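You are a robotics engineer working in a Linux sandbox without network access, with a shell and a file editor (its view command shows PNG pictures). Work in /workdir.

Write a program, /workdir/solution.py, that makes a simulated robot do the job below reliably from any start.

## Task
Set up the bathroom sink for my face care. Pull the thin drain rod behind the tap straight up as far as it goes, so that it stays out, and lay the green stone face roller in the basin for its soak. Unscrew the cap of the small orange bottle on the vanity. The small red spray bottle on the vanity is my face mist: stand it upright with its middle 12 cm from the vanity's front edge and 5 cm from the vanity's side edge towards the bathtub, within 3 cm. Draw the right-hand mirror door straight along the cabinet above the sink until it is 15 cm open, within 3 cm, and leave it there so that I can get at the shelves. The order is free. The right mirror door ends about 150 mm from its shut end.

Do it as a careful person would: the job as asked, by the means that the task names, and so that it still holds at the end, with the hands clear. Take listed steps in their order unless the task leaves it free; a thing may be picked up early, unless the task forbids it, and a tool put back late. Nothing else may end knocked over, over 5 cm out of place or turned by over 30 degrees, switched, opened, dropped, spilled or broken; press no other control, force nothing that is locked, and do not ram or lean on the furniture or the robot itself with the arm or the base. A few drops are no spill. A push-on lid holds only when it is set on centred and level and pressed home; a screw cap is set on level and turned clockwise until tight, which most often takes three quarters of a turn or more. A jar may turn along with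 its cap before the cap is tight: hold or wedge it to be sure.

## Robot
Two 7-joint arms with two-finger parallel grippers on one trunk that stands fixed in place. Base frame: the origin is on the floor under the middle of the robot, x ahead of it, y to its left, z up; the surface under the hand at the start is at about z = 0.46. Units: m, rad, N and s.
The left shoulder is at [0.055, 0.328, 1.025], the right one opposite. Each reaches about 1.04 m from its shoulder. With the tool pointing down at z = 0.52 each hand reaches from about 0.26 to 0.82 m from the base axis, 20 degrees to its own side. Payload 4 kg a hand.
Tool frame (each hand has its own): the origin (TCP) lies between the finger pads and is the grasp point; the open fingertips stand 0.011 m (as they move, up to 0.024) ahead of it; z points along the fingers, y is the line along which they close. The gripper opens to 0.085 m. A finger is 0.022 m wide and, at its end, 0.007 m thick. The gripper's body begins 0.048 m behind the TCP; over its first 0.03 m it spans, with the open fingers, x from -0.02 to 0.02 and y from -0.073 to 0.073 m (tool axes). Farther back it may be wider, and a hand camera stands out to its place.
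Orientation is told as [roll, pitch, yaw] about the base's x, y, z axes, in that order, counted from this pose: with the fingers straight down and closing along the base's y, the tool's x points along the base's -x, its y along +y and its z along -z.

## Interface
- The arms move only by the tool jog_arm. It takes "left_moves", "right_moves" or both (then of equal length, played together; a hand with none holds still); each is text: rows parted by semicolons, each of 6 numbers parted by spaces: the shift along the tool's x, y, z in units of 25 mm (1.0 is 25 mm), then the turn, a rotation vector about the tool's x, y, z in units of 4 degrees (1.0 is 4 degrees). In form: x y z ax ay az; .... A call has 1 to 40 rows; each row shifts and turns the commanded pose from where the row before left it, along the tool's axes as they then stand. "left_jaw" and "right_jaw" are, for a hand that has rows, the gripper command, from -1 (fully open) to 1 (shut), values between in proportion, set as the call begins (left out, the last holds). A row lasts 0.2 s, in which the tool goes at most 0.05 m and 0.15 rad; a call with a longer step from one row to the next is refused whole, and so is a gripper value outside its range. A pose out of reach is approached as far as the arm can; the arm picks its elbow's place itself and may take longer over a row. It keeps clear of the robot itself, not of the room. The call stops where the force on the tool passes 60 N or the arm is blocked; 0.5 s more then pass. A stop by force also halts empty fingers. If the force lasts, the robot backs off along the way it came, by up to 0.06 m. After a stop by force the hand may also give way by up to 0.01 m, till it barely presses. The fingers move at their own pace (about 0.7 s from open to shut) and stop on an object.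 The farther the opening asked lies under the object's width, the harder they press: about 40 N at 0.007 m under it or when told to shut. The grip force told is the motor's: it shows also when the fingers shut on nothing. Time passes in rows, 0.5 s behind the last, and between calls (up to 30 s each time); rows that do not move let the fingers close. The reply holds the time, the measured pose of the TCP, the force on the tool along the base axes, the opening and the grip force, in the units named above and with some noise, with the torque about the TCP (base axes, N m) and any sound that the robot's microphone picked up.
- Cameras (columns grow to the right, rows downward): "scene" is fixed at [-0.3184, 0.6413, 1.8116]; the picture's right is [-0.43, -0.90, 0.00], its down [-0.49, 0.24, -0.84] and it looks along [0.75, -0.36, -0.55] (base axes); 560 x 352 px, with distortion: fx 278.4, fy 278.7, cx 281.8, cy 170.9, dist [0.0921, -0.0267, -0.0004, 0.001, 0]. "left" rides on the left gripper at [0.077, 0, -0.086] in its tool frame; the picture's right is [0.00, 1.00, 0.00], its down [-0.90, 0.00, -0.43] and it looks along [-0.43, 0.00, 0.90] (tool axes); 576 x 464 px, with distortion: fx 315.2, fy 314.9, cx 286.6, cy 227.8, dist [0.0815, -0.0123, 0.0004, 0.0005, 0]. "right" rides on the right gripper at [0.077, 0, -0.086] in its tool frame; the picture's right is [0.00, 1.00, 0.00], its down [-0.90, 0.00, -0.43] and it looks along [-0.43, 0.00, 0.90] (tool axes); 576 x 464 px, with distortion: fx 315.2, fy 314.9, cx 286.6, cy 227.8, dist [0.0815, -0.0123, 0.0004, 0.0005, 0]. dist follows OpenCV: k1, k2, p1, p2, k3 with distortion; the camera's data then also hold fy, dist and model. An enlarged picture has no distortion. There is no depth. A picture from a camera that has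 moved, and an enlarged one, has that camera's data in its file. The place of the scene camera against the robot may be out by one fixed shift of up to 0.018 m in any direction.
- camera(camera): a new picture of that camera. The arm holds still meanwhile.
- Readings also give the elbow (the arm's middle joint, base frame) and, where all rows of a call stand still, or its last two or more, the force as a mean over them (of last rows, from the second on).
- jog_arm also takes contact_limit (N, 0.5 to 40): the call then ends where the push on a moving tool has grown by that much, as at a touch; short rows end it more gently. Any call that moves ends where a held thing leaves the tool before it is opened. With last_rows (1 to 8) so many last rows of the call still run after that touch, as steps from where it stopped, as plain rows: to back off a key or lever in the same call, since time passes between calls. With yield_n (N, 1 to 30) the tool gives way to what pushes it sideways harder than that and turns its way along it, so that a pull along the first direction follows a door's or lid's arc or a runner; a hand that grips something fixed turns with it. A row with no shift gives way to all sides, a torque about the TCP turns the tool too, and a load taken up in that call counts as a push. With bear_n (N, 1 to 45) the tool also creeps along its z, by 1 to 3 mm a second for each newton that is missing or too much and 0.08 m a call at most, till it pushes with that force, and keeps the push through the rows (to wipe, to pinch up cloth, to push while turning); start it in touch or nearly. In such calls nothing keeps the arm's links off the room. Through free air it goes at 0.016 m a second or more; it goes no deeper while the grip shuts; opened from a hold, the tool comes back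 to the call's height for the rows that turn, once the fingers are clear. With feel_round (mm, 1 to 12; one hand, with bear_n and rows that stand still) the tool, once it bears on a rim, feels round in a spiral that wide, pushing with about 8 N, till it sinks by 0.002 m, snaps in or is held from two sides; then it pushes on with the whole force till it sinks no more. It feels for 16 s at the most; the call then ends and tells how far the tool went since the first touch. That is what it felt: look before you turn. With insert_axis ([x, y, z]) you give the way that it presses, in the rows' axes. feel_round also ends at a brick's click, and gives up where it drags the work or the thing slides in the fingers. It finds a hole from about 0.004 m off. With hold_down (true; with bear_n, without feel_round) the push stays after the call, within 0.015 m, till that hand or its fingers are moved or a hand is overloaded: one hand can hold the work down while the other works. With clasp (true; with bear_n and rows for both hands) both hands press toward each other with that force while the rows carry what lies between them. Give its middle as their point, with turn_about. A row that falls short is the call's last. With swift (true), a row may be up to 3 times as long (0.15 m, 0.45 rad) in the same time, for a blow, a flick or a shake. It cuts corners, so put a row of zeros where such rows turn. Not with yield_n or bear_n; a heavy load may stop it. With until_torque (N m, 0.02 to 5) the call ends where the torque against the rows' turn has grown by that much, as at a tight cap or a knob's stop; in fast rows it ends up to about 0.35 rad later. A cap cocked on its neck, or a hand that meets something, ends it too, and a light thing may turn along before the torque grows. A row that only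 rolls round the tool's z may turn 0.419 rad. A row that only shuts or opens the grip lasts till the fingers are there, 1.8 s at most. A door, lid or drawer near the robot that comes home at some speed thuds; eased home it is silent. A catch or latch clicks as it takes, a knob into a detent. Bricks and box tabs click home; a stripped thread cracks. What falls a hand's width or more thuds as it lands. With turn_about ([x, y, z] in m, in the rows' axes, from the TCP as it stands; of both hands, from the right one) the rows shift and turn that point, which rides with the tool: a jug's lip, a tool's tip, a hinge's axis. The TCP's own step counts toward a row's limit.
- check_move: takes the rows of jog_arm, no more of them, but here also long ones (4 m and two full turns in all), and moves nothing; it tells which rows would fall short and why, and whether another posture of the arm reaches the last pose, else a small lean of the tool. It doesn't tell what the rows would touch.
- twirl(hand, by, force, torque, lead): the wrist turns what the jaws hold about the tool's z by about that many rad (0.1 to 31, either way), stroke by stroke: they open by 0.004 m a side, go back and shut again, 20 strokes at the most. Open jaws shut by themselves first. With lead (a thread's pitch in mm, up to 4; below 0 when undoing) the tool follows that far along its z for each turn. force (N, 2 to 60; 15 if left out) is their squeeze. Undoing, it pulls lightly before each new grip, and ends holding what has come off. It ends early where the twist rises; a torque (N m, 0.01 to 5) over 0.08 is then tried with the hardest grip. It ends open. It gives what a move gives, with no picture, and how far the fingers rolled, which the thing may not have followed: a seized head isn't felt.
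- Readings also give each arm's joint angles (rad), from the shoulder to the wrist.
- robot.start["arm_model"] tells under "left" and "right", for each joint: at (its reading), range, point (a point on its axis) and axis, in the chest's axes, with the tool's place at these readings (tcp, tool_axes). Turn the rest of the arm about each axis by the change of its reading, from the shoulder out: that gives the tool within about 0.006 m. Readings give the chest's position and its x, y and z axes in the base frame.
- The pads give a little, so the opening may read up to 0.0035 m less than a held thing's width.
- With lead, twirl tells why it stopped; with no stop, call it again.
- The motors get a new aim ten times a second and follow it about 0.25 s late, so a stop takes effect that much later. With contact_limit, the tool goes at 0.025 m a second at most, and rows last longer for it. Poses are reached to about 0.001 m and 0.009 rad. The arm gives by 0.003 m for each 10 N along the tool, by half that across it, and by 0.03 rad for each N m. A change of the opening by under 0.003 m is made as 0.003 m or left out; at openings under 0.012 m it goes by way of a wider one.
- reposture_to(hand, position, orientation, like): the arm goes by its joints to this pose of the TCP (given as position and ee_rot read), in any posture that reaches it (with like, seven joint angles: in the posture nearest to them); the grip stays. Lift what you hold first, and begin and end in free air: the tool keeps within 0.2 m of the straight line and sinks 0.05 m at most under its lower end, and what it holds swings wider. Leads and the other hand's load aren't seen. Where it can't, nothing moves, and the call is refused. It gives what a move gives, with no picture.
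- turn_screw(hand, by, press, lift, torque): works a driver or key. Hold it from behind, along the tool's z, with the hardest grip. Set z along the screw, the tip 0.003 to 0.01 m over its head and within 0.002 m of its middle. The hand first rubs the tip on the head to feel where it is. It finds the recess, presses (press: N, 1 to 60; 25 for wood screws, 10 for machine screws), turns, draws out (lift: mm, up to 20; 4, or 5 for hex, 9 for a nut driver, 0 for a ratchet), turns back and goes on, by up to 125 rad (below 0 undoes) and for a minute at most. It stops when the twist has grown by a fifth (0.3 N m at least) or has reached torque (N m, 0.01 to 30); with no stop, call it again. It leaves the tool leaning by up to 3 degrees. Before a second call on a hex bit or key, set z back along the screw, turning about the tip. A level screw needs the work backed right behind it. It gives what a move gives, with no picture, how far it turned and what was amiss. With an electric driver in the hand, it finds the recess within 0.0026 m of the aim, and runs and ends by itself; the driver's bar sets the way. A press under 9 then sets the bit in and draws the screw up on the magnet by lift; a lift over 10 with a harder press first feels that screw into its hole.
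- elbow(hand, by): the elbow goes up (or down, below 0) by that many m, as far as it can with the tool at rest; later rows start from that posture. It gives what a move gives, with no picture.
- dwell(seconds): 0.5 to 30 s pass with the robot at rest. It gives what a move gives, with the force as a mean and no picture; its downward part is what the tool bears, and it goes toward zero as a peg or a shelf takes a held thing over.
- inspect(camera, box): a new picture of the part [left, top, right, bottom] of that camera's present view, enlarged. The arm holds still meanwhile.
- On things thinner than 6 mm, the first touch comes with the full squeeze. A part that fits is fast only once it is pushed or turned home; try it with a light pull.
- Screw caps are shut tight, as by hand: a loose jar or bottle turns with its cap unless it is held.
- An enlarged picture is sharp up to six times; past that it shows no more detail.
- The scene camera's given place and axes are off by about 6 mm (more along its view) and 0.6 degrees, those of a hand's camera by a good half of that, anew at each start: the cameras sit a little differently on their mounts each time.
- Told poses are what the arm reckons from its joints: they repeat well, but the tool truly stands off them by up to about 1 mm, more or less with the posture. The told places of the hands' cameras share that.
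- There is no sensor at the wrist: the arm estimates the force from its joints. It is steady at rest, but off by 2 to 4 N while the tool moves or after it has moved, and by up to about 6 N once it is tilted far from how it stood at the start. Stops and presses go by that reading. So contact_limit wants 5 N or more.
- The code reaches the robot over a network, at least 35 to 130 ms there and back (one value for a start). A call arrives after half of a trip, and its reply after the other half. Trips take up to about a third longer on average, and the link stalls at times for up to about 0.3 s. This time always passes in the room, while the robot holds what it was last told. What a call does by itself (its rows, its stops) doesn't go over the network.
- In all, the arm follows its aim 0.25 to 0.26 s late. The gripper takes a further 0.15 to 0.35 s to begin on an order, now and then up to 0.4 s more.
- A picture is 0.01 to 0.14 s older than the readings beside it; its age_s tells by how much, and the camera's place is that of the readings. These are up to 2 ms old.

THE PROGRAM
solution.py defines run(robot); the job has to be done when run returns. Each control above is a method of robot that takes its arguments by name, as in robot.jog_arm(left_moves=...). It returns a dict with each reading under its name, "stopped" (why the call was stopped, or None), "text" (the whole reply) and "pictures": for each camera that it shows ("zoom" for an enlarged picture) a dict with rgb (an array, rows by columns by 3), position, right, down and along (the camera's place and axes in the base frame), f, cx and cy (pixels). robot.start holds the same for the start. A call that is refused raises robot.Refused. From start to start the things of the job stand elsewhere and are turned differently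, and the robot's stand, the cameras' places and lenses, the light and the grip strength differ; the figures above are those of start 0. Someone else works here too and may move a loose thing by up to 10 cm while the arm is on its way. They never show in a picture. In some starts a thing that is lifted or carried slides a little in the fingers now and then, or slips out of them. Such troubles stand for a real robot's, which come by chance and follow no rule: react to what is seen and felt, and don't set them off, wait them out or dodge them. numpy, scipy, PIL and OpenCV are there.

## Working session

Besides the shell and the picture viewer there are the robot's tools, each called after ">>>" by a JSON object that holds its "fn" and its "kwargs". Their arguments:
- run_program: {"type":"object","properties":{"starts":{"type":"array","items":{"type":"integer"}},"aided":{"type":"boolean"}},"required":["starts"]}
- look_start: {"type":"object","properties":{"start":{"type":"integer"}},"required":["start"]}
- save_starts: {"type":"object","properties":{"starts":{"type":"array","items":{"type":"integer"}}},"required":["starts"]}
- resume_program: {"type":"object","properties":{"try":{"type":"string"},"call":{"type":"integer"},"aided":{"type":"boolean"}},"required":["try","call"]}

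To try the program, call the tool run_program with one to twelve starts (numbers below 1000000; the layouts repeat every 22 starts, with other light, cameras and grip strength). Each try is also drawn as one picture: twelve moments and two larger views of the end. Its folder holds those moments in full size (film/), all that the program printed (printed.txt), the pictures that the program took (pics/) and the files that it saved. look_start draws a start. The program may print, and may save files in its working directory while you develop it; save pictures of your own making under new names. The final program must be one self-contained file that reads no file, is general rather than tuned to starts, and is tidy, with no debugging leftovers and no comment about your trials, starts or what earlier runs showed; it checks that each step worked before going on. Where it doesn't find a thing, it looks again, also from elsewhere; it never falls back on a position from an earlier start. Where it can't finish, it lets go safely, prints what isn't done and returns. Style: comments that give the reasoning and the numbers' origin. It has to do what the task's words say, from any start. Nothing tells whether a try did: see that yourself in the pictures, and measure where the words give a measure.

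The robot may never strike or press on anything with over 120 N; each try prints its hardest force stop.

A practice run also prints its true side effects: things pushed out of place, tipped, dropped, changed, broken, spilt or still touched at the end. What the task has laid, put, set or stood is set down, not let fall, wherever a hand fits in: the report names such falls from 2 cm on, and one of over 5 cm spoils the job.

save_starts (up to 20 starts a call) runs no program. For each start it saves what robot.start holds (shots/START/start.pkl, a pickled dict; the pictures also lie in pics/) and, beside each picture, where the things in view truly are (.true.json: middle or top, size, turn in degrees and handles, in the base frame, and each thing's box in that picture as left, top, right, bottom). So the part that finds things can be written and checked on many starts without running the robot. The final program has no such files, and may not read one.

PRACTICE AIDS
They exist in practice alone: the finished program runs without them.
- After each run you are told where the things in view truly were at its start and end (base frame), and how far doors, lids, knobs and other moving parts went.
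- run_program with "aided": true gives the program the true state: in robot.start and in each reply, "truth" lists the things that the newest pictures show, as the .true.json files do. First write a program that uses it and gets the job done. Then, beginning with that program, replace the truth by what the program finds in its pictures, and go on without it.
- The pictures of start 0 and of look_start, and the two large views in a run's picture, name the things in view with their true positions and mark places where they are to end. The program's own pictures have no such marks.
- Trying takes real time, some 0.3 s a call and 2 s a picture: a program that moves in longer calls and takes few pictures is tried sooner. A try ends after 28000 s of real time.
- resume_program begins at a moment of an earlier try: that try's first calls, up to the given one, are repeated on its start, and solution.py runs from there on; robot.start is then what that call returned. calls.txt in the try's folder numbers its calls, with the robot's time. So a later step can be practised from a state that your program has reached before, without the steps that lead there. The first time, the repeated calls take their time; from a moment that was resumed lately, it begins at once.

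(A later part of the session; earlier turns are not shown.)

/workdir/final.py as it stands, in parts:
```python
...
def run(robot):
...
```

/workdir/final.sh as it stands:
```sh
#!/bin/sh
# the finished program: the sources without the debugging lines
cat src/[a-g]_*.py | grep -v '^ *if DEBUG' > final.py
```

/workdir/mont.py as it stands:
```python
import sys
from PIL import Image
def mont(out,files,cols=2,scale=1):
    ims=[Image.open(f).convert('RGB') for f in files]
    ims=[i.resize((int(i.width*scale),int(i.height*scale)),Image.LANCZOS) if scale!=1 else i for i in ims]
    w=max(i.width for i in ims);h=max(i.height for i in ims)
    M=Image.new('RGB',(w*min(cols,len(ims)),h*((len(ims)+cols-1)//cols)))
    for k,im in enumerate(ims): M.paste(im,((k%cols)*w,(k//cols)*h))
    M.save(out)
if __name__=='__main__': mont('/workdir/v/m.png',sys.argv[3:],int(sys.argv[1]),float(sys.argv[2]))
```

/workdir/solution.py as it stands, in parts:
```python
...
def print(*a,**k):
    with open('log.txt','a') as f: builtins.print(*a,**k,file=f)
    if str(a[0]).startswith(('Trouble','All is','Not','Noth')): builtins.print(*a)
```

>>> {"fn": "run_program", "kwargs": {"starts": [111,122,123,119,133,136,141,144,145,146,147,152]}}

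```text
start 111: the program ran to its end; ended at 479 s after 322 calls; force stops 0; side effects: none; picture: runs/048_start111/film.png
truly, at the start (base frame, m): pop-up drain rod middle [0.849, 0.489, 0.879], slid to -0.0 (shut 0.0, open 0.02); jade face roller middle [0.738, 0.083, 0.838], turned 135.0 degrees; bathroom sink top [0.716, 0.337, 0.706], turned 45.0 degrees; right mirror door middle [0.875, 0.407, 1.505], slid to 0.0 (shut 0.0, open 0.27); travel shower gel middle [0.866, 0.117, 0.869], turned 96.0 degrees; face mist bottle middle [0.552, 0.573, 0.87], turned -25.0 degrees; vanity far corner top [0.435, 0.442, 0.829], turned 45.0 degrees; hand soap pump middle [0.627, 0.561, 0.997], slid to -0.0 (shut 0.0, open 0.014); face mist spray button middle [0.552, 0.573, 0.919], slid to -0.0 (shut 0.0, open 0.005); body lotion pump middle [0.623, 0.646, 1.047], slid to -0.0 (shut 0.0, open 0.014); hand soap bottle middle [0.626, 0.57, 0.899], turned 5.0 degrees
truly, at the end (base frame, m): pop-up drain rod middle [0.849, 0.489, 0.899], slid to 0.02 (shut 0.0, open 0.02); jade face roller middle [0.703, 0.327, 0.718], turned 135.0 degrees; bathroom sink top [0.716, 0.337, 0.706], turned 45.0 degrees; right mirror door middle [0.771, 0.512, 1.505], slid to 0.1477 (shut 0.0, open 0.27); travel shower gel middle [0.867, 0.117, 0.869], turned 98.0 degrees; face mist bottle middle [0.442, 0.447, 0.87], turned 5.0 degrees; vanity far corner top [0.435, 0.442, 0.829], turned 45.0 degrees; hand soap pump middle [0.627, 0.561, 0.997], slid to -0.0 (shut 0.0, open 0.014); travel sun lotion middle [0.894, 0.463, 1.365], turned -37.0 degrees; travel shampoo middle [0.926, 0.427, 1.365], turned -54.0 degrees; travel sun lotion cap middle [0.894, 0.463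, 1.403], turned -37.0 degrees; travel shower gel cap middle [0.558, 0.218, 0.837], turned 137.0 degrees; travel shampoo cap middle [0.926, 0.427, 1.403], turned -54.0 degrees; beard wash pump middle [0.96, 0.36, 0.997], slid to -0.0 (shut 0.0, open 0.014); face mist spray button middle [0.442, 0.447, 0.919], slid to -0.0 (shut 0.0, open 0.005); hair dryer plug middle [1.025, 0.382, 1.156], turned -45.0 degrees
truly, parts that move: pop-up drain rod slides from 0 (shut) to 20 (open) mm: -0 at the start, -0 to 20 on the way, 20 at the end; right mirror door slides from 0 (shut) to 270 (open) mm: 0 at the start, 0 to 147.7 on the way, 147.7 at the end; hand soap pump slides from 0 (shut) to 14 (open) mm: -0 at the start, -0 to -0 on the way, -0 at the end; face mist spray button slides from 0 (shut) to 5 (open) mm: -0 at the start, -0 to -0 on the way, -0 at the end; body lotion pump slides from 0 (shut) to 14 (open) mm: -0 at the start, -0 to -0 on the way, -0 at the end; beard wash pump slides from 0 (shut) to 14 (open) mm: -0 at the start, -0 to -0 on the way, -0 at the end; water spray trigger turns from 0 (shut) to 22 (open) degrees: -0 at the start, -0 to -0 on the way, -0 at the end; cold sink handle turns from 0 (shut) to 70 (open) degrees: 0 at the start, 0 to 0 on the way, 0 at the end
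All is done.

start 122: the program ran to its end; ended at 447 s after 302 calls; force stops 0; side effects: none; picture: runs/048_start122/film.png
truly, at the start (base frame, m): pop-up drain rod middle [0.849, 0.489, 0.879], slid to -0.0 (shut 0.0, open 0.02); jade face roller middle [0.731, 0.078, 0.838], turned 166.0 degrees; bathroom sink top [0.716, 0.337, 0.706], turned 45.0 degrees; right mirror door middle [0.875, 0.407, 1.505], slid to 0.0 (shut 0.0, open 0.27); travel shower gel middle [0.857, 0.11, 0.869], turned -25.0 degrees; face mist bottle middle [0.552, 0.573, 0.87], turned -25.0 degrees; vanity far corner top [0.435, 0.442, 0.829], turned 45.0 degrees; hand soap pump middle [0.627, 0.561, 0.997], slid to -0.0 (shut 0.0, open 0.014); face mist spray button middle [0.552, 0.573, 0.919], slid to -0.0 (shut 0.0, open 0.005); hand soap bottle middle [0.626, 0.57, 0.899], turned 5.0 degrees
truly, at the end (base frame, m): pop-up drain rod middle [0.849, 0.489, 0.899], slid to 0.02 (shut 0.0, open 0.02); jade face roller middle [0.705, 0.324, 0.718], turned 135.0 degrees; bathroom sink top [0.716, 0.337, 0.706], turned 45.0 degrees; right mirror door middle [0.771, 0.511, 1.505], slid to 0.147 (shut 0.0, open 0.27); travel shower gel middle [0.859, 0.11, 0.869], turned -22.0 degrees; face mist bottle middle [0.442, 0.446, 0.87], turned 5.0 degrees; vanity far corner top [0.435, 0.442, 0.829], turned 45.0 degrees; hand soap pump middle [0.628, 0.561, 0.997], slid to -0.0 (shut 0.0, open 0.014); travel shampoo middle [0.926, 0.427, 1.365], turned -54.0 degrees; travel shampoo cap middle [0.926, 0.427, 1.403], turned -54.0 degrees; face mist spray button middle [0.442, 0.446, 0.919], slid to -0.0 (shut 0.0, open 0.005); travel shower gel cap middle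 [0.557, 0.216, 0.837], turned 41.0 degrees; beard wash pump middle [0.96, 0.36, 0.997], slid to -0.0 (shut 0.0, open 0.014); hair dryer plug middle [1.025, 0.382, 1.156], turned -45.0 degrees; hot sink handle middle [0.783, 0.509, 0.888], turned to 0.0 degrees (shut 0.0, open 70.0); cold sink handle middle [0.869, 0.422, 0.888], turned to 0.0 degrees (shut 0.0, open 70.0)
truly, parts that move: pop-up drain rod slides from 0 (shut) to 20 (open) mm: -0 at the start, -0 to 20 on the way, 20 at the end; right mirror door slides from 0 (shut) to 270 (open) mm: 0 at the start, 0 to 147 on the way, 147 at the end; hand soap pump slides from 0 (shut) to 14 (open) mm: -0 at the start, -0 to -0 on the way, -0 at the end; face mist spray button slides from 0 (shut) to 5 (open) mm: -0 at the start, -0 to -0 on the way, -0 at the end; beard wash pump slides from 0 (shut) to 14 (open) mm: -0 at the start, -0 to -0 on the way, -0 at the end; cold sink handle turns from 0 (shut) to 70 (open) degrees: 0 at the start, 0 to 0 on the way, 0 at the end; water spray trigger turns from 0 (shut) to 22 (open) degrees: -0 at the start, -0 to -0 on the way, -0 at the end; hot sink handle turns from 0 (shut) to 70 (open) degrees: 0 at the start, 0 to 0 on the way, 0 at the end
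All is done.

start 123: the program ran to its end; ended at 408 s after 256 calls; force stops 0; side effects: none; picture: runs/048_start123/film.png
truly, at the start (base frame, m): pop-up drain rod middle [0.796, 0.445, 0.879], slid to -0.0 (shut 0.0, open 0.02); jade face roller middle [0.43, 0.237, 0.838], turned 90.0 degrees; bathroom sink top [0.595, 0.432, 0.706], turned 0.0 degrees; right mirror door middle [0.757, 0.369, 1.505], slid to 0.0 (shut 0.0, open 0.27); travel shower gel middle [0.374, 0.134, 0.869], turned -162.0 degrees; face mist bottle middle [0.646, 0.715, 0.87], turned -70.0 degrees; vanity far corner top [0.47, 0.705, 0.829], turned 0.0 degrees; travel shower gel cap middle [0.374, 0.134, 0.907], turned -162.0 degrees; air freshener can middle [0.676, -0.268, 1.305], turned -89.0 degrees; mousse can middle [0.677, -0.201, 1.3], turned -101.0 degrees; hair dryer middle [0.688, -0.386, 1.005], turned -90.0 degrees; water spray trigger middle [0.723, 0.185, 0.96], turned to -0.0 degrees (shut 0.0, open 22.0); body lotion pump middle [0.69, -0.443, 1.398], slid to -0.0 (shut 0.0, open 0.014); air freshener can middle [0.746, -0.205, 1.305], turned -98.0 degrees; new bulb middle [0.74, -0.55, 1.027], turned 0.0 degrees; beard wash pump middle [0.783, 0.275, 0.997], slid to -0.0 (shut 0.0, open 0.014)
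truly, at the end (base frame, m): pop-up drain rod middle [0.796, 0.445, 0.899], slid to 0.02 (shut 0.0, open 0.02); jade face roller middle [0.577, 0.429, 0.718], turned 90.0 degrees; bathroom sink top [0.595, 0.432, 0.706], turned 0.0 degrees; right mirror door middle [0.757, 0.516, 1.505], slid to 0.1471 (shut 0.0, open 0.27); travel shower gel middle [0.374, 0.134, 0.869], turned -161.0 degrees; face mist bottle middle [0.48, 0.703, 0.87], turned -72.0 degrees; vanity far corner top [0.47, 0.705, 0.829], turned 0.0 degrees; beard wash pump middle [0.783, 0.275, 0.997], slid to -0.0 (shut 0.0, open 0.014); hair dryer plug middle [0.845, 0.245, 1.156], turned -90.0 degrees; hand soap pump middle [0.69, 0.653, 0.997], slid to -0.0 (shut 0.0, open 0.014); mousse can middle [0.677, -0.201, 1.3], turned -101.0 degrees; hair dryer middle [0.688, -0.386, 1.005], turned -90.0 degrees; curling iron plug middle [0.848, 0.245, 1.07], turned -90.0 degrees; cold sink handle middle [0.763, 0.384, 0.888], turned to 0.0 degrees (shut 0.0, open 70.0); hot sink handle middle [0.763, 0.506, 0.888], turned to 0.0 degrees (shut 0.0, open 70.0); cherry nail polish middle [0.805, 0.29, 1.477], turned -102.0 degrees
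truly, parts that move: pop-up drain rod slides from 0 (shut) to 20 (open) mm: -0 at the start, -0 to 20 on the way, 20 at the end; right mirror door slides from 0 (shut) to 270 (open) mm: 0 at the start, 0 to 147.1 on the way, 147.1 at the end; water spray trigger turns from 0 (shut) to 22 (open) degrees: -0 at the start, -0 to -0 on the way, -0 at the end; body lotion pump slides from 0 (shut) to 14 (open) mm: -0 at the start, -0 to -0 on the way, -0 at the end; beard wash pump slides from 0 (shut) to 14 (open) mm: -0 at the start, -0 to -0 on the way, -0 at the end; hand soap pump slides from 0 (shut) to 14 (open) mm: -0 at the start, -0 to -0 on the way, -0 at the end; hot sink handle turns from 0 (shut) to 70 (open) degrees: 0 at the start, 0 to 0 on the way, 0 at the end; cold sink handle turns from 0 (shut) to 70 (open) degrees: 0 at the start, 0 to 0 on the way, 0 at the end
All is done.

start 119: the program ran to its end; ended at 442 s after 299 calls; force stops 0; side effects: none; picture: runs/048_start119/film.png
truly, at the start (base frame, m): pop-up drain rod middle [0.779, 0.559, 0.879], slid to -0.0 (shut 0.0, open 0.02); jade face roller middle [0.667, 0.153, 0.838], turned 135.0 degrees; bathroom sink top [0.646, 0.408, 0.706], turned 45.0 degrees; right mirror door middle [0.805, 0.478, 1.505], slid to 0.0 (shut 0.0, open 0.27); travel shower gel middle [0.791, 0.172, 0.869], turned 67.0 degrees; face mist bottle middle [0.482, 0.644, 0.87], turned -25.0 degrees; vanity far corner top [0.364, 0.513, 0.829], turned 45.0 degrees; hand soap pump middle [0.557, 0.631, 0.997], slid to -0.0 (shut 0.0, open 0.014); face mist spray button middle [0.482, 0.644, 0.919], slid to -0.0 (shut 0.0, open 0.005); hand soap bottle middle [0.556, 0.641, 0.899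], turned 5.0 degrees; body lotion pump middle [0.553, 0.717, 1.047], slid to -0.0 (shut 0.0, open 0.014)
truly, at the end (base frame, m): pop-up drain rod middle [0.779, 0.559, 0.899], slid to 0.02 (shut 0.0, open 0.02); jade face roller middle [0.634, 0.396, 0.718], turned 135.0 degrees; bathroom sink top [0.646, 0.408, 0.706], turned 45.0 degrees; right mirror door middle [0.696, 0.586, 1.505], slid to 0.153 (shut 0.0, open 0.27); travel shower gel middle [0.791, 0.17, 0.869], turned 67.0 degrees; face mist bottle middle [0.369, 0.522, 0.87], turned 35.0 degrees; vanity far corner top [0.364, 0.513, 0.829], turned 45.0 degrees; travel sun lotion middle [0.823, 0.534, 1.365], turned -37.0 degrees; travel shampoo middle [0.855, 0.498, 1.365], turned -54.0 degrees; hand soap pump middle [0.557, 0.631, 0.997], slid to -0.0 (shut 0.0, open 0.014); travel sun lotion cap middle [0.823, 0.534, 1.403], turned -37.0 degrees; travel shampoo cap middle [0.855, 0.498, 1.403], turned -54.0 degrees; beard wash pump middle [0.889, 0.43, 0.997], slid to -0.0 (shut 0.0, open 0.014); hair dryer plug middle [0.954, 0.452, 1.156], turned -45.0 degrees; travel shower gel cap middle [0.601, 0.176, 0.837], turned 180.0 degrees; face mist spray button middle [0.369, 0.522, 0.919], slid to -0.0 (shut 0.0, open 0.005)
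truly, parts that move: pop-up drain rod slides from 0 (shut) to 20 (open) mm: -0 at the start, -0 to 20 on the way, 20 at the end; right mirror door slides from 0 (shut) to 270 (open) mm: 0 at the start, 0 to 153 on the way, 153 at the end; hand soap pump slides from 0 (shut) to 14 (open) mm: -0 at the start, -0 to -0 on the way, -0 at the end; face mist spray button slides from 0 (shut) to 5 (open) mm: -0 at the start, -0 to -0 on the way, -0 at the end; body lotion pump slides from 0 (shut) to 14 (open) mm: -0 at the start, -0 to -0 on the way, -0 at the end; beard wash pump slides from 0 (shut) to 14 (open) mm: -0 at the start, -0 to -0 on the way, -0 at the end; water spray trigger turns from 0 (shut) to 22 (open) degrees: -0 at the start, -0 to -0 on the way, -0 at the end; cold sink handle turns from 0 (shut) to 70 (open) degrees: 0 at the start, 0 to 0 on the way, 0 at the end
All is done.

start 133: the program ran to its end; ended at 452 s after 295 calls; force stops 0; side effects: none; picture: runs/048_start133/film.png
truly, at the start (base frame, m): pop-up drain rod middle [0.849, 0.489, 0.879], slid to -0.0 (shut 0.0, open 0.02); jade face roller middle [0.738, 0.083, 0.838], turned 135.0 degrees; bathroom sink top [0.716, 0.337, 0.706], turned 45.0 degrees; right mirror door middle [0.875, 0.407, 1.505], slid to 0.0 (shut 0.0, open 0.27); travel shower gel middle [0.866, 0.117, 0.869], turned 96.0 degrees; face mist bottle middle [0.552, 0.573, 0.87], turned -25.0 degrees; vanity far corner top [0.435, 0.442, 0.829], turned 45.0 degrees; hand soap pump middle [0.627, 0.561, 0.997], slid to -0.0 (shut 0.0, open 0.014); face mist spray button middle [0.552, 0.573, 0.919], slid to -0.0 (shut 0.0, open 0.005); body lotion pump middle [0.623, 0.646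, 1.047], slid to -0.0 (shut 0.0, open 0.014); hand soap bottle middle [0.626, 0.57, 0.899], turned 5.0 degrees
truly, at the end (base frame, m): pop-up drain rod middle [0.849, 0.489, 0.899], slid to 0.02 (shut 0.0, open 0.02); jade face roller middle [0.703, 0.326, 0.718], turned 135.0 degrees; bathroom sink top [0.716, 0.337, 0.706], turned 45.0 degrees; right mirror door middle [0.77, 0.512, 1.505], slid to 0.1486 (shut 0.0, open 0.27); travel shower gel middle [0.868, 0.117, 0.869], turned 101.0 degrees; face mist bottle middle [0.44, 0.446, 0.87], turned 34.0 degrees; vanity far corner top [0.435, 0.442, 0.829], turned 45.0 degrees; hand soap pump middle [0.627, 0.561, 0.997], slid to -0.0 (shut 0.0, open 0.014); travel hair mask middle [0.856, 0.499, 1.365], turned -34.0 degrees; travel sun lotion middle [0.894, 0.463, 1.365], turned -37.0 degrees; travel shampoo middle [0.926, 0.427, 1.365], turned -54.0 degrees; travel sun lotion cap middle [0.894, 0.463, 1.403], turned -37.0 degrees; travel shampoo cap middle [0.926, 0.427, 1.403], turned -54.0 degrees; beard wash pump middle [0.96, 0.36, 0.997], slid to -0.0 (shut 0.0, open 0.014); travel shower gel cap middle [0.643, 0.152, 0.837], turned -157.0 degrees; body lotion pump middle [0.623, 0.646, 1.047], slid to -0.0 (shut 0.0, open 0.014)
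truly, parts that move: pop-up drain rod slides from 0 (shut) to 20 (open) mm: -0 at the start, -0 to 20 on the way, 20 at the end; right mirror door slides from 0 (shut) to 270 (open) mm: 0 at the start, 0 to 148.6 on the way, 148.6 at the end; hand soap pump slides from 0 (shut) to 14 (open) mm: -0 at the start, -0 to -0 on the way, -0 at the end; face mist spray button slides from 0 (shut) to 5 (open) mm: -0 at the start, -0 to -0 on the way, -0 at the end; body lotion pump slides from 0 (shut) to 14 (open) mm: -0 at the start, -0 to -0 on the way, -0 at the end; beard wash pump slides from 0 (shut) to 14 (open) mm: -0 at the start, -0 to -0 on the way, -0 at the end; water spray trigger turns from 0 (shut) to 22 (open) degrees: -0 at the start, -0 to -0 on the way, -0 at the end; cold sink handle turns from 0 (shut) to 70 (open) degrees: 0 at the start, 0 to 0 on the way, 0 at the end
All is done.

start 136: the program ran to its end; ended at 381 s after 242 calls; force stops 0; side effects: none; picture: runs/048_start136/film.png
truly, at the start (base frame, m): jade face roller middle [0.295, -0.525, 0.838], turned 45.0 degrees; bathroom sink top [0.549, -0.504, 0.706], turned -45.0 degrees; right mirror door middle [0.619, -0.663, 1.505], slid to 0.0 (shut 0.0, open 0.27); travel shower gel middle [0.304, -0.602, 0.869], turned -145.0 degrees; face mist bottle middle [0.786, -0.34, 0.87], turned -115.0 degrees; vanity far corner top [0.654, -0.223, 0.829], turned -45.0 degrees; travel shower gel cap middle [0.304, -0.602, 0.907], turned -145.0 degrees; coil hair tie middle [0.26, -0.889, 0.974], turned 35.0 degrees; perfume bottle middle [0.301, -0.916, 1.247], turned -135.0 degrees; fuchsia lipstick cap middle [0.237, -0.944, 1.02], turned -45.0 degrees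; hair dryer cord middle [0.29, -0.896, 0.927]; curling iron switch middle [0.323, -0.807, 0.866], slid to 0.0 (shut 0.0, open 0.012); glass ring dish middle [0.311, -0.94, 0.985], turned -45.0 degrees; water spray trigger middle [0.466, -0.769, 0.96], turned to -0.0 degrees (shut 0.0, open 22.0); mousse can middle [0.16, -1.01, 1.3], turned -146.0 degrees; curling iron middle [0.367, -0.85, 0.843], turned -45.0 degrees
truly, at the end (base frame, m): pop-up drain rod middle [0.701, -0.637, 0.899], slid to 0.02 (shut 0.0, open 0.02); jade face roller middle [0.535, -0.493, 0.718], turned 45.0 degrees; bathroom sink top [0.549, -0.504, 0.706], turned -45.0 degrees; right mirror door middle [0.724, -0.559, 1.505], slid to 0.148 (shut 0.0, open 0.27); travel shower gel middle [0.304, -0.603, 0.869], turned -146.0 degrees; face mist bottle middle [0.658, -0.227, 0.87], turned -115.0 degrees; vanity far corner top [0.654, -0.223, 0.829], turned -45.0 degrees; hand soap pump middle [0.773, -0.415, 0.997], slid to -0.0 (shut 0.0, open 0.014); beard wash pump middle [0.572, -0.748, 0.997], slid to -0.0 (shut 0.0, open 0.014); hair dryer plug middle [0.594, -0.813, 1.156], turned -135.0 degrees; face mist spray button middle [0.658, -0.227, 0.919], slid to -0.0 (shut 0.0, open 0.005); water spray trigger middle [0.466, -0.769, 0.96], turned to -0.0 degrees (shut 0.0, open 22.0); cold sink handle middle [0.634, -0.657, 0.888], turned to 0.0 degrees (shut 0.0, open 70.0); curling iron plug middle [0.596, -0.815, 1.07], turned -135.0 degrees; hot sink handle middle [0.721, -0.571, 0.888], turned to 0.0 degrees (shut 0.0, open 70.0); travel shower gel cap middle [0.343, -0.641, 0.837], turned -86.0 degrees
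truly, parts that move: right mirror door slides from 0 (shut) to 270 (open) mm: 0 at the start, 0 to 148 on the way, 148 at the end; curling iron switch slides from 0 (shut) to 12 (open) mm: 0 at the start, 0 to 0 on the way, 0 at the end; water spray trigger turns from 0 (shut) to 22 (open) degrees: -0 at the start, -0 to -0 on the way, -0 at the end; beard wash pump slides from 0 (shut) to 14 (open) mm: -0 at the start, -0 to -0 on the way, -0 at the end; cold sink handle turns from 0 (shut) to 70 (open) degrees: 0 at the start, 0 to 0 on the way, 0 at the end; hand soap pump slides from 0 (shut) to 14 (open) mm: -0 at the start, -0 to -0 on the way, -0 at the end; pop-up drain rod slides from 0 (shut) to 20 (open) mm: -0 at the start, -0 to 20 on the way, 20 at the end; hot sink handle turns from 0 (shut) to 70 (open) degrees: 0 at the start, 0 to 0 on the way, 0 at the end
All is done.

start 141: the program ran to its end; ended at 491 s after 336 calls; force stops 0; side effects: none; picture: runs/048_start141/film.png
truly, at the start (base frame, m): pop-up drain rod middle [0.779, 0.559, 0.879], slid to -0.0 (shut 0.0, open 0.02); jade face roller middle [0.667, 0.153, 0.838], turned 135.0 degrees; bathroom sink top [0.646, 0.408, 0.706], turned 45.0 degrees; right mirror door middle [0.805, 0.478, 1.505], slid to 0.0 (shut 0.0, open 0.27); travel shower gel middle [0.791, 0.172, 0.869], turned 67.0 degrees; face mist bottle middle [0.482, 0.644, 0.87], turned -25.0 degrees; vanity far corner top [0.364, 0.513, 0.829], turned 45.0 degrees; hand soap pump middle [0.557, 0.631, 0.997], slid to -0.0 (shut 0.0, open 0.014); face mist spray button middle [0.482, 0.644, 0.919], slid to -0.0 (shut 0.0, open 0.005); hand soap bottle middle [0.556, 0.641, 0.899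], turned 5.0 degrees; body lotion pump middle [0.553, 0.717, 1.047], slid to -0.0 (shut 0.0, open 0.014)
truly, at the end (base frame, m): pop-up drain rod middle [0.779, 0.559, 0.899], slid to 0.02 (shut 0.0, open 0.02); jade face roller middle [0.637, 0.392, 0.718], turned 135.0 degrees; bathroom sink top [0.646, 0.408, 0.706], turned 45.0 degrees; right mirror door middle [0.702, 0.58, 1.505], slid to 0.1444 (shut 0.0, open 0.27); travel shower gel middle [0.793, 0.173, 0.869], turned 82.0 degrees; face mist bottle middle [0.372, 0.516, 0.87], turned 34.0 degrees; vanity far corner top [0.364, 0.513, 0.829], turned 45.0 degrees; travel sun lotion middle [0.823, 0.534, 1.365], turned -37.0 degrees; travel shampoo middle [0.855, 0.498, 1.365], turned -54.0 degrees; hand soap pump middle [0.557, 0.631, 0.997], slid to -0.0 (shut 0.0, open 0.014); travel sun lotion cap middle [0.823, 0.534, 1.403], turned -37.0 degrees; beard wash pump middle [0.889, 0.43, 0.997], slid to -0.0 (shut 0.0, open 0.014); travel shampoo cap middle [0.855, 0.498, 1.403], turned -54.0 degrees; hair dryer plug middle [0.954, 0.452, 1.156], turned -45.0 degrees; travel shower gel cap middle [0.641, 0.186, 0.837], turned 143.0 degrees; face mist spray button middle [0.372, 0.516, 0.919], slid to -0.0 (shut 0.0, open 0.005)
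truly, parts that move: pop-up drain rod slides from 0 (shut) to 20 (open) mm: -0 at the start, -0 to 20 on the way, 20 at the end; right mirror door slides from 0 (shut) to 270 (open) mm: 0 at the start, 0 to 144.4 on the way, 144.4 at the end; hand soap pump slides from 0 (shut) to 14 (open) mm: -0 at the start, -0 to -0 on the way, -0 at the end; face mist spray button slides from 0 (shut) to 5 (open) mm: -0 at the start, -0 to -0 on the way, -0 at the end; body lotion pump slides from 0 (shut) to 14 (open) mm: -0 at the start, -0 to -0 on the way, -0 at the end; beard wash pump slides from 0 (shut) to 14 (open) mm: -0 at the start, -0 to -0 on the way, -0 at the end; water spray trigger turns from 0 (shut) to 22 (open) degrees: -0 at the start, -0 to -0 on the way, -0 at the end; cold sink handle turns from 0 (shut) to 70 (open) degrees: 0 at the start, 0 to 0 on the way, 0 at the end
All is done.

start 144: the program ran to its end; ended at 414 s after 277 calls; force stops 0; side effects: none; picture: runs/048_start144/film.png
truly, at the start (base frame, m): pop-up drain rod middle [0.849, 0.489, 0.879], slid to -0.0 (shut 0.0, open 0.02); jade face roller middle [0.731, 0.078, 0.838], turned 166.0 degrees; bathroom sink top [0.716, 0.337, 0.706], turned 45.0 degrees; right mirror door middle [0.875, 0.407, 1.505], slid to 0.0 (shut 0.0, open 0.27); travel shower gel middle [0.857, 0.11, 0.869], turned -25.0 degrees; face mist bottle middle [0.552, 0.573, 0.87], turned -25.0 degrees; vanity far corner top [0.435, 0.442, 0.829], turned 45.0 degrees; hand soap pump middle [0.627, 0.561, 0.997], slid to -0.0 (shut 0.0, open 0.014); face mist spray button middle [0.552, 0.573, 0.919], slid to -0.0 (shut 0.0, open 0.005); body lotion pump middle [0.623, 0.646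, 1.047], slid to -0.0 (shut 0.0, open 0.014); hand soap bottle middle [0.626, 0.57, 0.899], turned 5.0 degrees
truly, at the end (base frame, m): pop-up drain rod middle [0.849, 0.489, 0.899], slid to 0.02 (shut 0.0, open 0.02); jade face roller middle [0.702, 0.324, 0.718], turned 135.0 degrees; bathroom sink top [0.716, 0.337, 0.706], turned 45.0 degrees; right mirror door middle [0.773, 0.509, 1.505], slid to 0.1441 (shut 0.0, open 0.27); travel shower gel middle [0.859, 0.111, 0.869], turned -25.0 degrees; face mist bottle middle [0.441, 0.444, 0.87], turned 5.0 degrees; vanity far corner top [0.435, 0.442, 0.829], turned 45.0 degrees; travel sun lotion middle [0.894, 0.463, 1.365], turned -37.0 degrees; travel shampoo middle [0.926, 0.427, 1.365], turned -54.0 degrees; hand soap pump middle [0.627, 0.561, 0.997], slid to -0.0 (shut 0.0, open 0.014); travel sun lotion cap middle [0.894, 0.463, 1.403], turned -37.0 degrees; travel shampoo cap middle [0.926, 0.427, 1.403], turned -54.0 degrees; beard wash pump middle [0.96, 0.36, 0.997], slid to -0.0 (shut 0.0, open 0.014); travel shower gel cap middle [0.639, 0.152, 0.837], turned 82.0 degrees; hair dryer plug middle [1.025, 0.382, 1.156], turned -45.0 degrees; face mist spray button middle [0.441, 0.444, 0.919], slid to -0.0 (shut 0.0, open 0.005)
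truly, parts that move: pop-up drain rod slides from 0 (shut) to 20 (open) mm: -0 at the start, -0 to 20 on the way, 20 at the end; right mirror door slides from 0 (shut) to 270 (open) mm: 0 at the start, 0 to 144.1 on the way, 144.1 at the end; hand soap pump slides from 0 (shut) to 14 (open) mm: -0 at the start, -0 to -0 on the way, -0 at the end; face mist spray button slides from 0 (shut) to 5 (open) mm: -0 at the start, -0 to -0 on the way, -0 at the end; body lotion pump slides from 0 (shut) to 14 (open) mm: -0 at the start, -0 to -0 on the way, -0 at the end; beard wash pump slides from 0 (shut) to 14 (open) mm: -0 at the start, -0 to -0 on the way, -0 at the end; water spray trigger turns from 0 (shut) to 22 (open) degrees: -0 at the start, -0 to -0 on the way, -0 at the end; cold sink handle turns from 0 (shut) to 70 (open) degrees: 0 at the start, 0 to 0 on the way, 0 at the end
All is done.

start 145: the program ran to its end; ended at 372 s after 235 calls; force stops 0; side effects: none; picture: runs/048_start145/film.png
truly, at the start (base frame, m): pop-up drain rod middle [0.796, 0.445, 0.879], slid to -0.0 (shut 0.0, open 0.02); jade face roller middle [0.43, 0.237, 0.838], turned 90.0 degrees; bathroom sink top [0.595, 0.432, 0.706], turned 0.0 degrees; right mirror door middle [0.757, 0.369, 1.505], slid to 0.0 (shut 0.0, open 0.27); travel shower gel middle [0.374, 0.134, 0.869], turned -162.0 degrees; face mist bottle middle [0.646, 0.715, 0.87], turned -70.0 degrees; vanity far corner top [0.47, 0.705, 0.829], turned 0.0 degrees; travel shower gel cap middle [0.374, 0.134, 0.907], turned -162.0 degrees; air freshener can middle [0.676, -0.268, 1.305], turned -89.0 degrees; hand sanitizer bottle middle [0.699, -0.352, 1.283], turned -80.0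 degrees; mousse can middle [0.677, -0.201, 1.3], turned -101.0 degrees; hair dryer middle [0.688, -0.386, 1.005], turned -90.0 degrees; body lotion bottle middle [0.697, -0.441, 1.293], turned -80.0 degrees; foot balm tube middle [0.674, -0.539, 1.282], turned -77.0 degrees; hand sanitizer pump middle [0.692, -0.354, 1.378], slid to -0.0 (shut 0.0, open 0.014); fuchsia lipstick cap middle [0.685, -0.1, 1.02], turned 0.0 degrees
truly, at the end (base frame, m): pop-up drain rod middle [0.796, 0.445, 0.899], slid to 0.02 (shut 0.0, open 0.02); jade face roller middle [0.579, 0.431, 0.718], turned 90.0 degrees; bathroom sink top [0.595, 0.432, 0.706], turned 0.0 degrees; right mirror door middle [0.757, 0.522, 1.505], slid to 0.1531 (shut 0.0, open 0.27); travel shower gel middle [0.373, 0.135, 0.869], turned -162.0 degrees; face mist bottle middle [0.478, 0.708, 0.87], turned -70.0 degrees; vanity far corner top [0.47, 0.705, 0.829], turned 0.0 degrees; hand soap pump middle [0.69, 0.653, 0.997], slid to -0.0 (shut 0.0, open 0.014); travel shampoo middle [0.807, 0.348, 1.365], turned -99.0 degrees; air freshener can middle [0.676, -0.268, 1.305], turned -89.0 degrees; hand sanitizer bottle middle [0.699, -0.352, 1.283], turned -80.0 degrees; mousse can middle [0.677, -0.201, 1.3], turned -101.0 degrees; hair dryer middle [0.688, -0.386, 1.005], turned -90.0 degrees; body lotion bottle middle [0.697, -0.441, 1.293], turned -80.0 degrees; beard wash pump middle [0.783, 0.275, 0.997], slid to -0.0 (shut 0.0, open 0.014); body lotion pump middle [0.748, 0.716, 1.047], slid to -0.0 (shut 0.0, open 0.014)
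truly, parts that move: pop-up drain rod slides from 0 (shut) to 20 (open) mm: -0 at the start, -0 to 20 on the way, 20 at the end; right mirror door slides from 0 (shut) to 270 (open) mm: 0 at the start, 0 to 153.1 on the way, 153.1 at the end; hand sanitizer pump slides from 0 (shut) to 14 (open) mm: -0 at the start, -0 to -0 on the way, -0 at the end; water spray trigger turns from 0 (shut) to 22 (open) degrees: -0 at the start, -0 to -0 on the way, -0 at the end; beard wash pump slides from 0 (shut) to 14 (open) mm: -0 at the start, -0 to -0 on the way, -0 at the end; hand soap pump slides from 0 (shut) to 14 (open) mm: -0 at the start, -0 to -0 on the way, -0 at the end; cold sink handle turns from 0 (shut) to 70 (open) degrees: 0 at the start, 0 to 0 on the way, 0 at the end; hot sink handle turns from 0 (shut) to 70 (open) degrees: 0 at the start, 0 to 0 on the way, 0 at the end
All is done.

start 146: the program ran to its end; ended at 425 s after 286 calls; force stops 0; side effects: none; picture: runs/048_start146/film.png
truly, at the start (base frame, m): jade face roller middle [0.145, -0.641, 0.838], turned 4.0 degrees; bathroom sink top [0.408, -0.646, 0.706], turned -45.0 degrees; right mirror door middle [0.478, -0.805, 1.505], slid to 0.0 (shut 0.0, open 0.27); travel shower gel middle [0.199, -0.796, 0.869], turned -31.0 degrees; face mist bottle middle [0.644, -0.482, 0.87], turned -115.0 degrees; vanity far corner top [0.513, -0.364, 0.829], turned -45.0 degrees; hand soap pump middle [0.631, -0.557, 0.997], slid to -0.0 (shut 0.0, open 0.014); face mist spray button middle [0.644, -0.482, 0.919], slid to -0.0 (shut 0.0, open 0.005); hand soap bottle middle [0.641, -0.556, 0.899], turned -85.0 degrees
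truly, at the end (base frame, m): pop-up drain rod middle [0.559, -0.779, 0.899], slid to 0.02 (shut 0.0, open 0.02); jade face roller middle [0.394, -0.631, 0.718], turned 45.0 degrees; bathroom sink top [0.408, -0.646, 0.706], turned -45.0 degrees; right mirror door middle [0.58, -0.702, 1.505], slid to 0.1445 (shut 0.0, open 0.27); travel shower gel middle [0.197, -0.798, 0.869], turned -44.0 degrees; face mist bottle middle [0.521, -0.374, 0.87], turned -116.0 degrees; vanity far corner top [0.513, -0.364, 0.829], turned -45.0 degrees; travel shampoo middle [0.498, -0.855, 1.365], turned -144.0 degrees; beard wash pump middle [0.43, -0.889, 0.997], slid to -0.0 (shut 0.0, open 0.014); travel shampoo cap middle [0.498, -0.855, 1.403], turned -144.0 degrees; hair dryer plug middle [0.452, -0.954, 1.156], turned -135.0 degrees; water spray trigger middle [0.324, -0.911, 0.96], turned to -0.0 degrees (shut 0.0, open 22.0); curling iron plug middle [0.454, -0.956, 1.07], turned -135.0 degrees; cold sink handle middle [0.493, -0.799, 0.888], turned to 0.0 degrees (shut 0.0, open 70.0); moss nail polish middle [0.487, -0.864, 1.477], turned -122.0 degrees; hot sink handle middle [0.58, -0.712, 0.888], turned to 0.0 degrees (shut 0.0, open 70.0)
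truly, parts that move: right mirror door slides from 0 (shut) to 270 (open) mm: 0 at the start, 0 to 144.5 on the way, 144.5 at the end; hand soap pump slides from 0 (shut) to 14 (open) mm: -0 at the start, -0 to -0 on the way, -0 at the end; face mist spray button slides from 0 (shut) to 5 (open) mm: -0 at the start, -0 to -0 on the way, -0 at the end; beard wash pump slides from 0 (shut) to 14 (open) mm: -0 at the start, -0 to -0 on the way, -0 at the end; water spray trigger turns from 0 (shut) to 22 (open) degrees: -0 at the start, -0 to -0 on the way, -0 at the end; cold sink handle turns from 0 (shut) to 70 (open) degrees: 0 at the start, 0 to 0 on the way, 0 at the end; hot sink handle turns from 0 (shut) to 70 (open) degrees: 0 at the start, 0 to 0 on the way, 0 at the end; perfume spray button slides from 0 (shut) to 5 (open) mm: -0 at the start, -0 to -0 on the way, -0 at the end
All is done.

start 147: the program ran to its end; ended at 423 s after 286 calls; force stops 0; side effects: none; picture: runs/048_start147/film.png
truly, at the start (base frame, m): pop-up drain rod middle [0.779, 0.559, 0.879], slid to -0.0 (shut 0.0, open 0.02); jade face roller middle [0.619, 0.157, 0.838], turned -9.0 degrees; bathroom sink top [0.646, 0.408, 0.706], turned 45.0 degrees; right mirror door middle [0.805, 0.478, 1.505], slid to 0.0 (shut 0.0, open 0.27); travel shower gel middle [0.797, 0.152, 0.869], turned 70.0 degrees; face mist bottle middle [0.482, 0.644, 0.87], turned -25.0 degrees; vanity far corner top [0.364, 0.513, 0.829], turned 45.0 degrees; hand soap pump middle [0.557, 0.631, 0.997], slid to -0.0 (shut 0.0, open 0.014); face mist spray button middle [0.482, 0.644, 0.919], slid to -0.0 (shut 0.0, open 0.005); hand soap bottle middle [0.556, 0.641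, 0.899], turned 5.0 degrees; body lotion pump middle [0.553, 0.717, 1.047], slid to -0.0 (shut 0.0, open 0.014)
truly, at the end (base frame, m): pop-up drain rod middle [0.779, 0.559, 0.899], slid to 0.02 (shut 0.0, open 0.02); jade face roller middle [0.634, 0.395, 0.718], turned -45.0 degrees; bathroom sink top [0.646, 0.408, 0.706], turned 45.0 degrees; right mirror door middle [0.701, 0.582, 1.505], slid to 0.1472 (shut 0.0, open 0.27); travel shower gel middle [0.799, 0.152, 0.869], turned 69.0 degrees; face mist bottle middle [0.371, 0.517, 0.87], turned 34.0 degrees; vanity far corner top [0.364, 0.513, 0.829], turned 45.0 degrees; travel hair mask middle [0.786, 0.57, 1.365], turned -34.0 degrees; travel sun lotion middle [0.823, 0.534, 1.365], turned -37.0 degrees; travel shampoo middle [0.855, 0.498, 1.365], turned -54.0 degrees; hand soap pump middle [0.557, 0.631, 0.997], slid to -0.0 (shut 0.0, open 0.014); travel hair mask cap middle [0.786, 0.57, 1.403], turned -34.0 degrees; travel sun lotion cap middle [0.823, 0.534, 1.403], turned -37.0 degrees; beard wash pump middle [0.889, 0.43, 0.997], slid to -0.0 (shut 0.0, open 0.014); travel shampoo cap middle [0.855, 0.498, 1.403], turned -54.0 degrees; hair dryer plug middle [0.954, 0.452, 1.156], turned -45.0 degrees
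truly, parts that move: pop-up drain rod slides from 0 (shut) to 20 (open) mm: -0 at the start, -0 to 20 on the way, 20 at the end; right mirror door slides from 0 (shut) to 270 (open) mm: 0 at the start, 0 to 147.2 on the way, 147.2 at the end; hand soap pump slides from 0 (shut) to 14 (open) mm: -0 at the start, -0 to -0 on the way, -0 at the end; face mist spray button slides from 0 (shut) to 5 (open) mm: -0 at the start, -0 to -0 on the way, -0 at the end; body lotion pump slides from 0 (shut) to 14 (open) mm: -0 at the start, -0 to -0 on the way, -0 at the end; beard wash pump slides from 0 (shut) to 14 (open) mm: -0 at the start, -0 to -0 on the way, -0 at the end; water spray trigger turns from 0 (shut) to 22 (open) degrees: -0 at the start, -0 to -0 on the way, -0 at the end; cold sink handle turns from 0 (shut) to 70 (open) degrees: 0 at the start, 0 to 0 on the way, 0 at the end
All is done.

start 152: the program ran to its end; ended at 446 s after 290 calls; force stops 0; side effects: none; picture: runs/048_start152/film.png
truly, at the start (base frame, m): pop-up drain rod middle [0.746, 0.495, 0.879], slid to -0.0 (shut 0.0, open 0.02); jade face roller middle [0.38, 0.326, 0.838], turned -93.0 degrees; bathroom sink top [0.545, 0.482, 0.706], turned 0.0 degrees; right mirror door middle [0.707, 0.419, 1.505], slid to 0.0 (shut 0.0, open 0.27); travel shower gel middle [0.467, 0.21, 0.869], turned -2.0 degrees; face mist bottle middle [0.596, 0.765, 0.87], turned -70.0 degrees; vanity far corner top [0.42, 0.755, 0.829], turned 0.0 degrees; travel shower gel cap middle [0.467, 0.21, 0.907], turned -2.0 degrees; hair dryer switch middle [0.627, -0.293, 1.021], slid to 0.0 (shut 0.0, open 0.018); foot balm tube flip cap middle [0.624, -0.489, 1.218],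 turned to -0.0 degrees (shut 0.0, open 150.0); hand sanitizer bottle middle [0.649, -0.302, 1.283], turned -80.0 degrees; body lotion bottle middle [0.647, -0.391, 1.293], turned -80.0 degrees; hair dryer middle [0.638, -0.336, 1.005], turned -90.0 degrees; foot balm tube middle [0.624, -0.489, 1.282], turned -77.0 degrees; air freshener can middle [0.626, -0.218, 1.305], turned -89.0 degrees; mousse can middle [0.627, -0.151, 1.3], turned -101.0 degrees
truly, at the end (base frame, m): pop-up drain rod middle [0.746, 0.495, 0.899], slid to 0.02 (shut 0.0, open 0.02); jade face roller middle [0.525, 0.479, 0.718], turned -90.0 degrees; bathroom sink top [0.545, 0.482, 0.706], turned 0.0 degrees; right mirror door middle [0.707, 0.567, 1.505], slid to 0.1485 (shut 0.0, open 0.27); travel shower gel middle [0.467, 0.21, 0.869], turned 8.0 degrees; face mist bottle middle [0.426, 0.753, 0.87], turned -71.0 degrees; vanity far corner top [0.42, 0.755, 0.829], turned 0.0 degrees; hair dryer switch middle [0.627, -0.293, 1.021], slid to 0.0 (shut 0.0, open 0.018); foot balm tube flip cap middle [0.624, -0.489, 1.218], turned to -0.0 degrees (shut 0.0, open 150.0); hand sanitizer bottle middle [0.649, -0.302, 1.283], turned -80.0 degrees; body lotion bottle middle [0.647, -0.391, 1.293], turned -80.0 degrees; hair dryer middle [0.638, -0.336, 1.005], turned -90.0 degrees; foot balm tube middle [0.624, -0.489, 1.282], turned -77.0 degrees; air freshener can middle [0.626, -0.218, 1.305], turned -89.0 degrees; travel shampoo middle [0.757, 0.398, 1.365], turned -99.0 degrees; mousse can middle [0.627, -0.151, 1.3], turned -101.0 degrees
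truly, parts that move: pop-up drain rod slides from 0 (shut) to 20 (open) mm: -0 at the start, -0 to 20 on the way, 20 at the end; right mirror door slides from 0 (shut) to 270 (open) mm: 0 at the start, 0 to 148.5 on the way, 148.5 at the end; hair dryer switch slides from 0 (shut) to 18 (open) mm: 0 at the start, 0 to 0 on the way, 0 at the end; foot balm tube flip cap turns from 0 (shut) to 150 (open) degrees: -0 at the start, -0 to -0 on the way, -0 at the end; water spray trigger turns from 0 (shut) to 22 (open) degrees: -0 at the start, -0 to -0 on the way, -0 at the end; hand soap pump slides from 0 (shut) to 14 (open) mm: -0 at the start, -0 to -0 on the way, -0 at the end; beard wash pump slides from 0 (shut) to 14 (open) mm: -0 at the start, -0 to -0 on the way, -0 at the end; body lotion pump slides from 0 (shut) to 14 (open) mm: -0 at the start, -0 to -0 on the way, -0 at the end
All is done.
```

```bash
cd /workdir; cp solution.py good_048.py; rm -rf src_048; cp -r src src_048; sh final.sh; cp final.py final_048.py; cp final.py solution.py
for r in runs/048_*; do echo "$r back=$(grep -c 'BACK OUT' $r/log.txt) travel=$(grep -c 'TRAVEL again' $r/log.txt) refused=$(grep -c REFUSED $r/log.txt) rim=$(grep -c '^rim' $r/log.txt) lifts=$(grep -c 'lifted' $r/log.txt) $(grep '^vanity' $r/log.txt | sed 's/.*share/share/' | cut -c1-45)"; done
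python3 - <<'E'
import glob,subprocess
fs=[]
for s in (123,145,146,147,152,136):
    p=sorted(glob.glob(f'runs/048_start{s}/pics/*.png'));fs.append(p[-2])
print(fs);subprocess.run(['python3','mont.py','3','0.8']+fs)
E
```

```text
runs/048_start111 back=2 travel=0 refused=0 rim=1 lifts=3 share 0.7677642980935875 match 0.8760095
runs/048_start119 back=1 travel=0 refused=0 rim=1 lifts=4 share 0.751931330472103 match 0.8903135
runs/048_start122 back=1 travel=0 refused=0 rim=1 lifts=4 share 0.7993168232280102 match 0.7625671
runs/048_start123 back=1 travel=0 refused=0 rim=1 lifts=4 share 0.7180114099429503 match 0.8752702
runs/048_start133 back=1 travel=0 refused=0 rim=1 lifts=3 share 0.7883781439722463 match 0.9035385
runs/048_start136 back=0 travel=0 refused=0 rim=1 lifts=4 share 0.6304888152444076 match 0.8457381
runs/048_start141 back=1 travel=0 refused=2 rim=2 lifts=4 share 0.7144075021312873 match 0.7931409
runs/048_start144 back=0 travel=0 refused=0 rim=1 lifts=4 share 0.7064377682403433 match 0.8289702
runs/048_start145 back=1 travel=0 refused=0 rim=1 lifts=3 share 0.7280334728033473 match 0.8742541
runs/048_start146 back=0 travel=1 refused=0 rim=1 lifts=4 share 0.6372549019607843 match 0.8360122
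runs/048_start147 back=1 travel=0 refused=0 rim=1 lifts=4 share 0.7931330472103004 match 0.8340973
runs/048_start152 back=0 travel=0 refused=0 rim=2 lifts=4 share 0.6336 match 0.8191279
['runs/048_start123/pics/292_left.png', 'runs/048_start145/pics/268_left.png', 'runs/048_start146/pics/324_right.png', 'runs/048_start147/pics/322_left.png', 'runs/048_start152/pics/329_left.png', 'runs/048_start136/pics/279_right.png']
```

View /workdir/v/m.png

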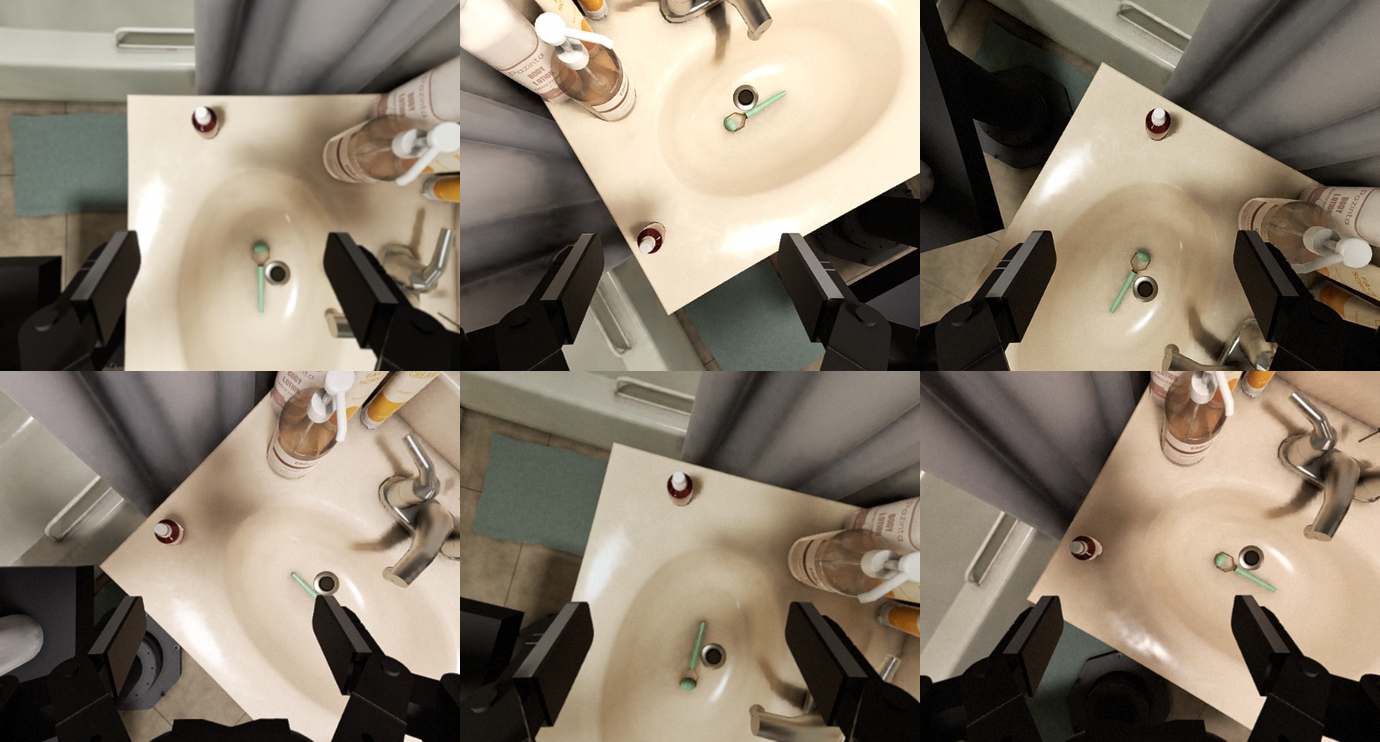

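```bash
cd /workdir; python3 - <<'E'
import glob,subprocess
fs=[]
for s in (123,145,146,147,152,136):
    p=sorted(glob.glob(f'runs/048_start{s}/pics/*.png'));fs.append(p[-1])
subprocess.run(['python3','mont.py','3','0.8']+fs)
E
grep -B3 'BACK OUT' runs/048_*/log.txt | sed 's#runs/048_start##; s#/log.txt##' | cut -c1-110
```

```text
111-   seen roller [-0.1658 -0.198   0.829 ]
111-   seen roller [-0.1659 -0.1987  0.829 ]
111-   seen roller [-0.1662 -0.1995  0.829 ]
111:   BACK OUT roller 4 True
--
111-   seen gel [-0.0515 -0.2607  0.829 ]
111-   seen gel [-0.0522 -0.2603  0.829 ]
111-   seen gel [-0.0519 -0.2608  0.829 ]
111:   BACK OUT gel 4 True
--
119-   seen gel [-0.0668 -0.272   0.829 ]
119-   seen gel [-0.067  -0.2728  0.829 ]
119-   seen gel [-0.0673 -0.272   0.829 ]
119:   BACK OUT gel 4 True
--
122-   seen gel [-0.0625 -0.2572  0.829 ]
122-   seen gel [-0.063  -0.2573  0.829 ]
122-   seen gel [-0.0625 -0.2572  0.829 ]
122:   BACK OUT gel 4 True
--
123-   seen roller [-0.1656 -0.1927  0.829 ]
123-   seen roller [-0.1657 -0.1927  0.829 ]
123-   seen roller [-0.1657 -0.192   0.829 ]
123:   BACK OUT roller 4 True
--
133-   seen gel [-0.0521 -0.261   0.829 ]
133-   seen gel [-0.0524 -0.2606  0.829 ]
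133-   seen gel [-0.0528 -0.2609  0.829 ]
133:   BACK OUT gel 4 True
--
141-   seen gel [-0.064  -0.2664  0.829 ]
141-   seen gel [-0.0641 -0.2669  0.829 ]
141-   seen gel [-0.0647 -0.2662  0.829 ]
141:   BACK OUT gel 4 True
--
145-   seen gel [-0.2288 -0.2974  0.829 ]
145-mount right [ 0.0031 -0.004   0.0009  0.0009  0.0008 -0.0002] 0.25757575757575757
145-   seen gel [-0.233  -0.2975  0.829 ]
145:   BACK OUT gel 1 False
--
147-   seen gel [-0.0744 -0.2882  0.829 ]
147-   seen gel [-0.0747 -0.2874  0.829 ]
147-   seen gel [-0.0747 -0.2873  0.829 ]
147:   BACK OUT gel 4 True
```

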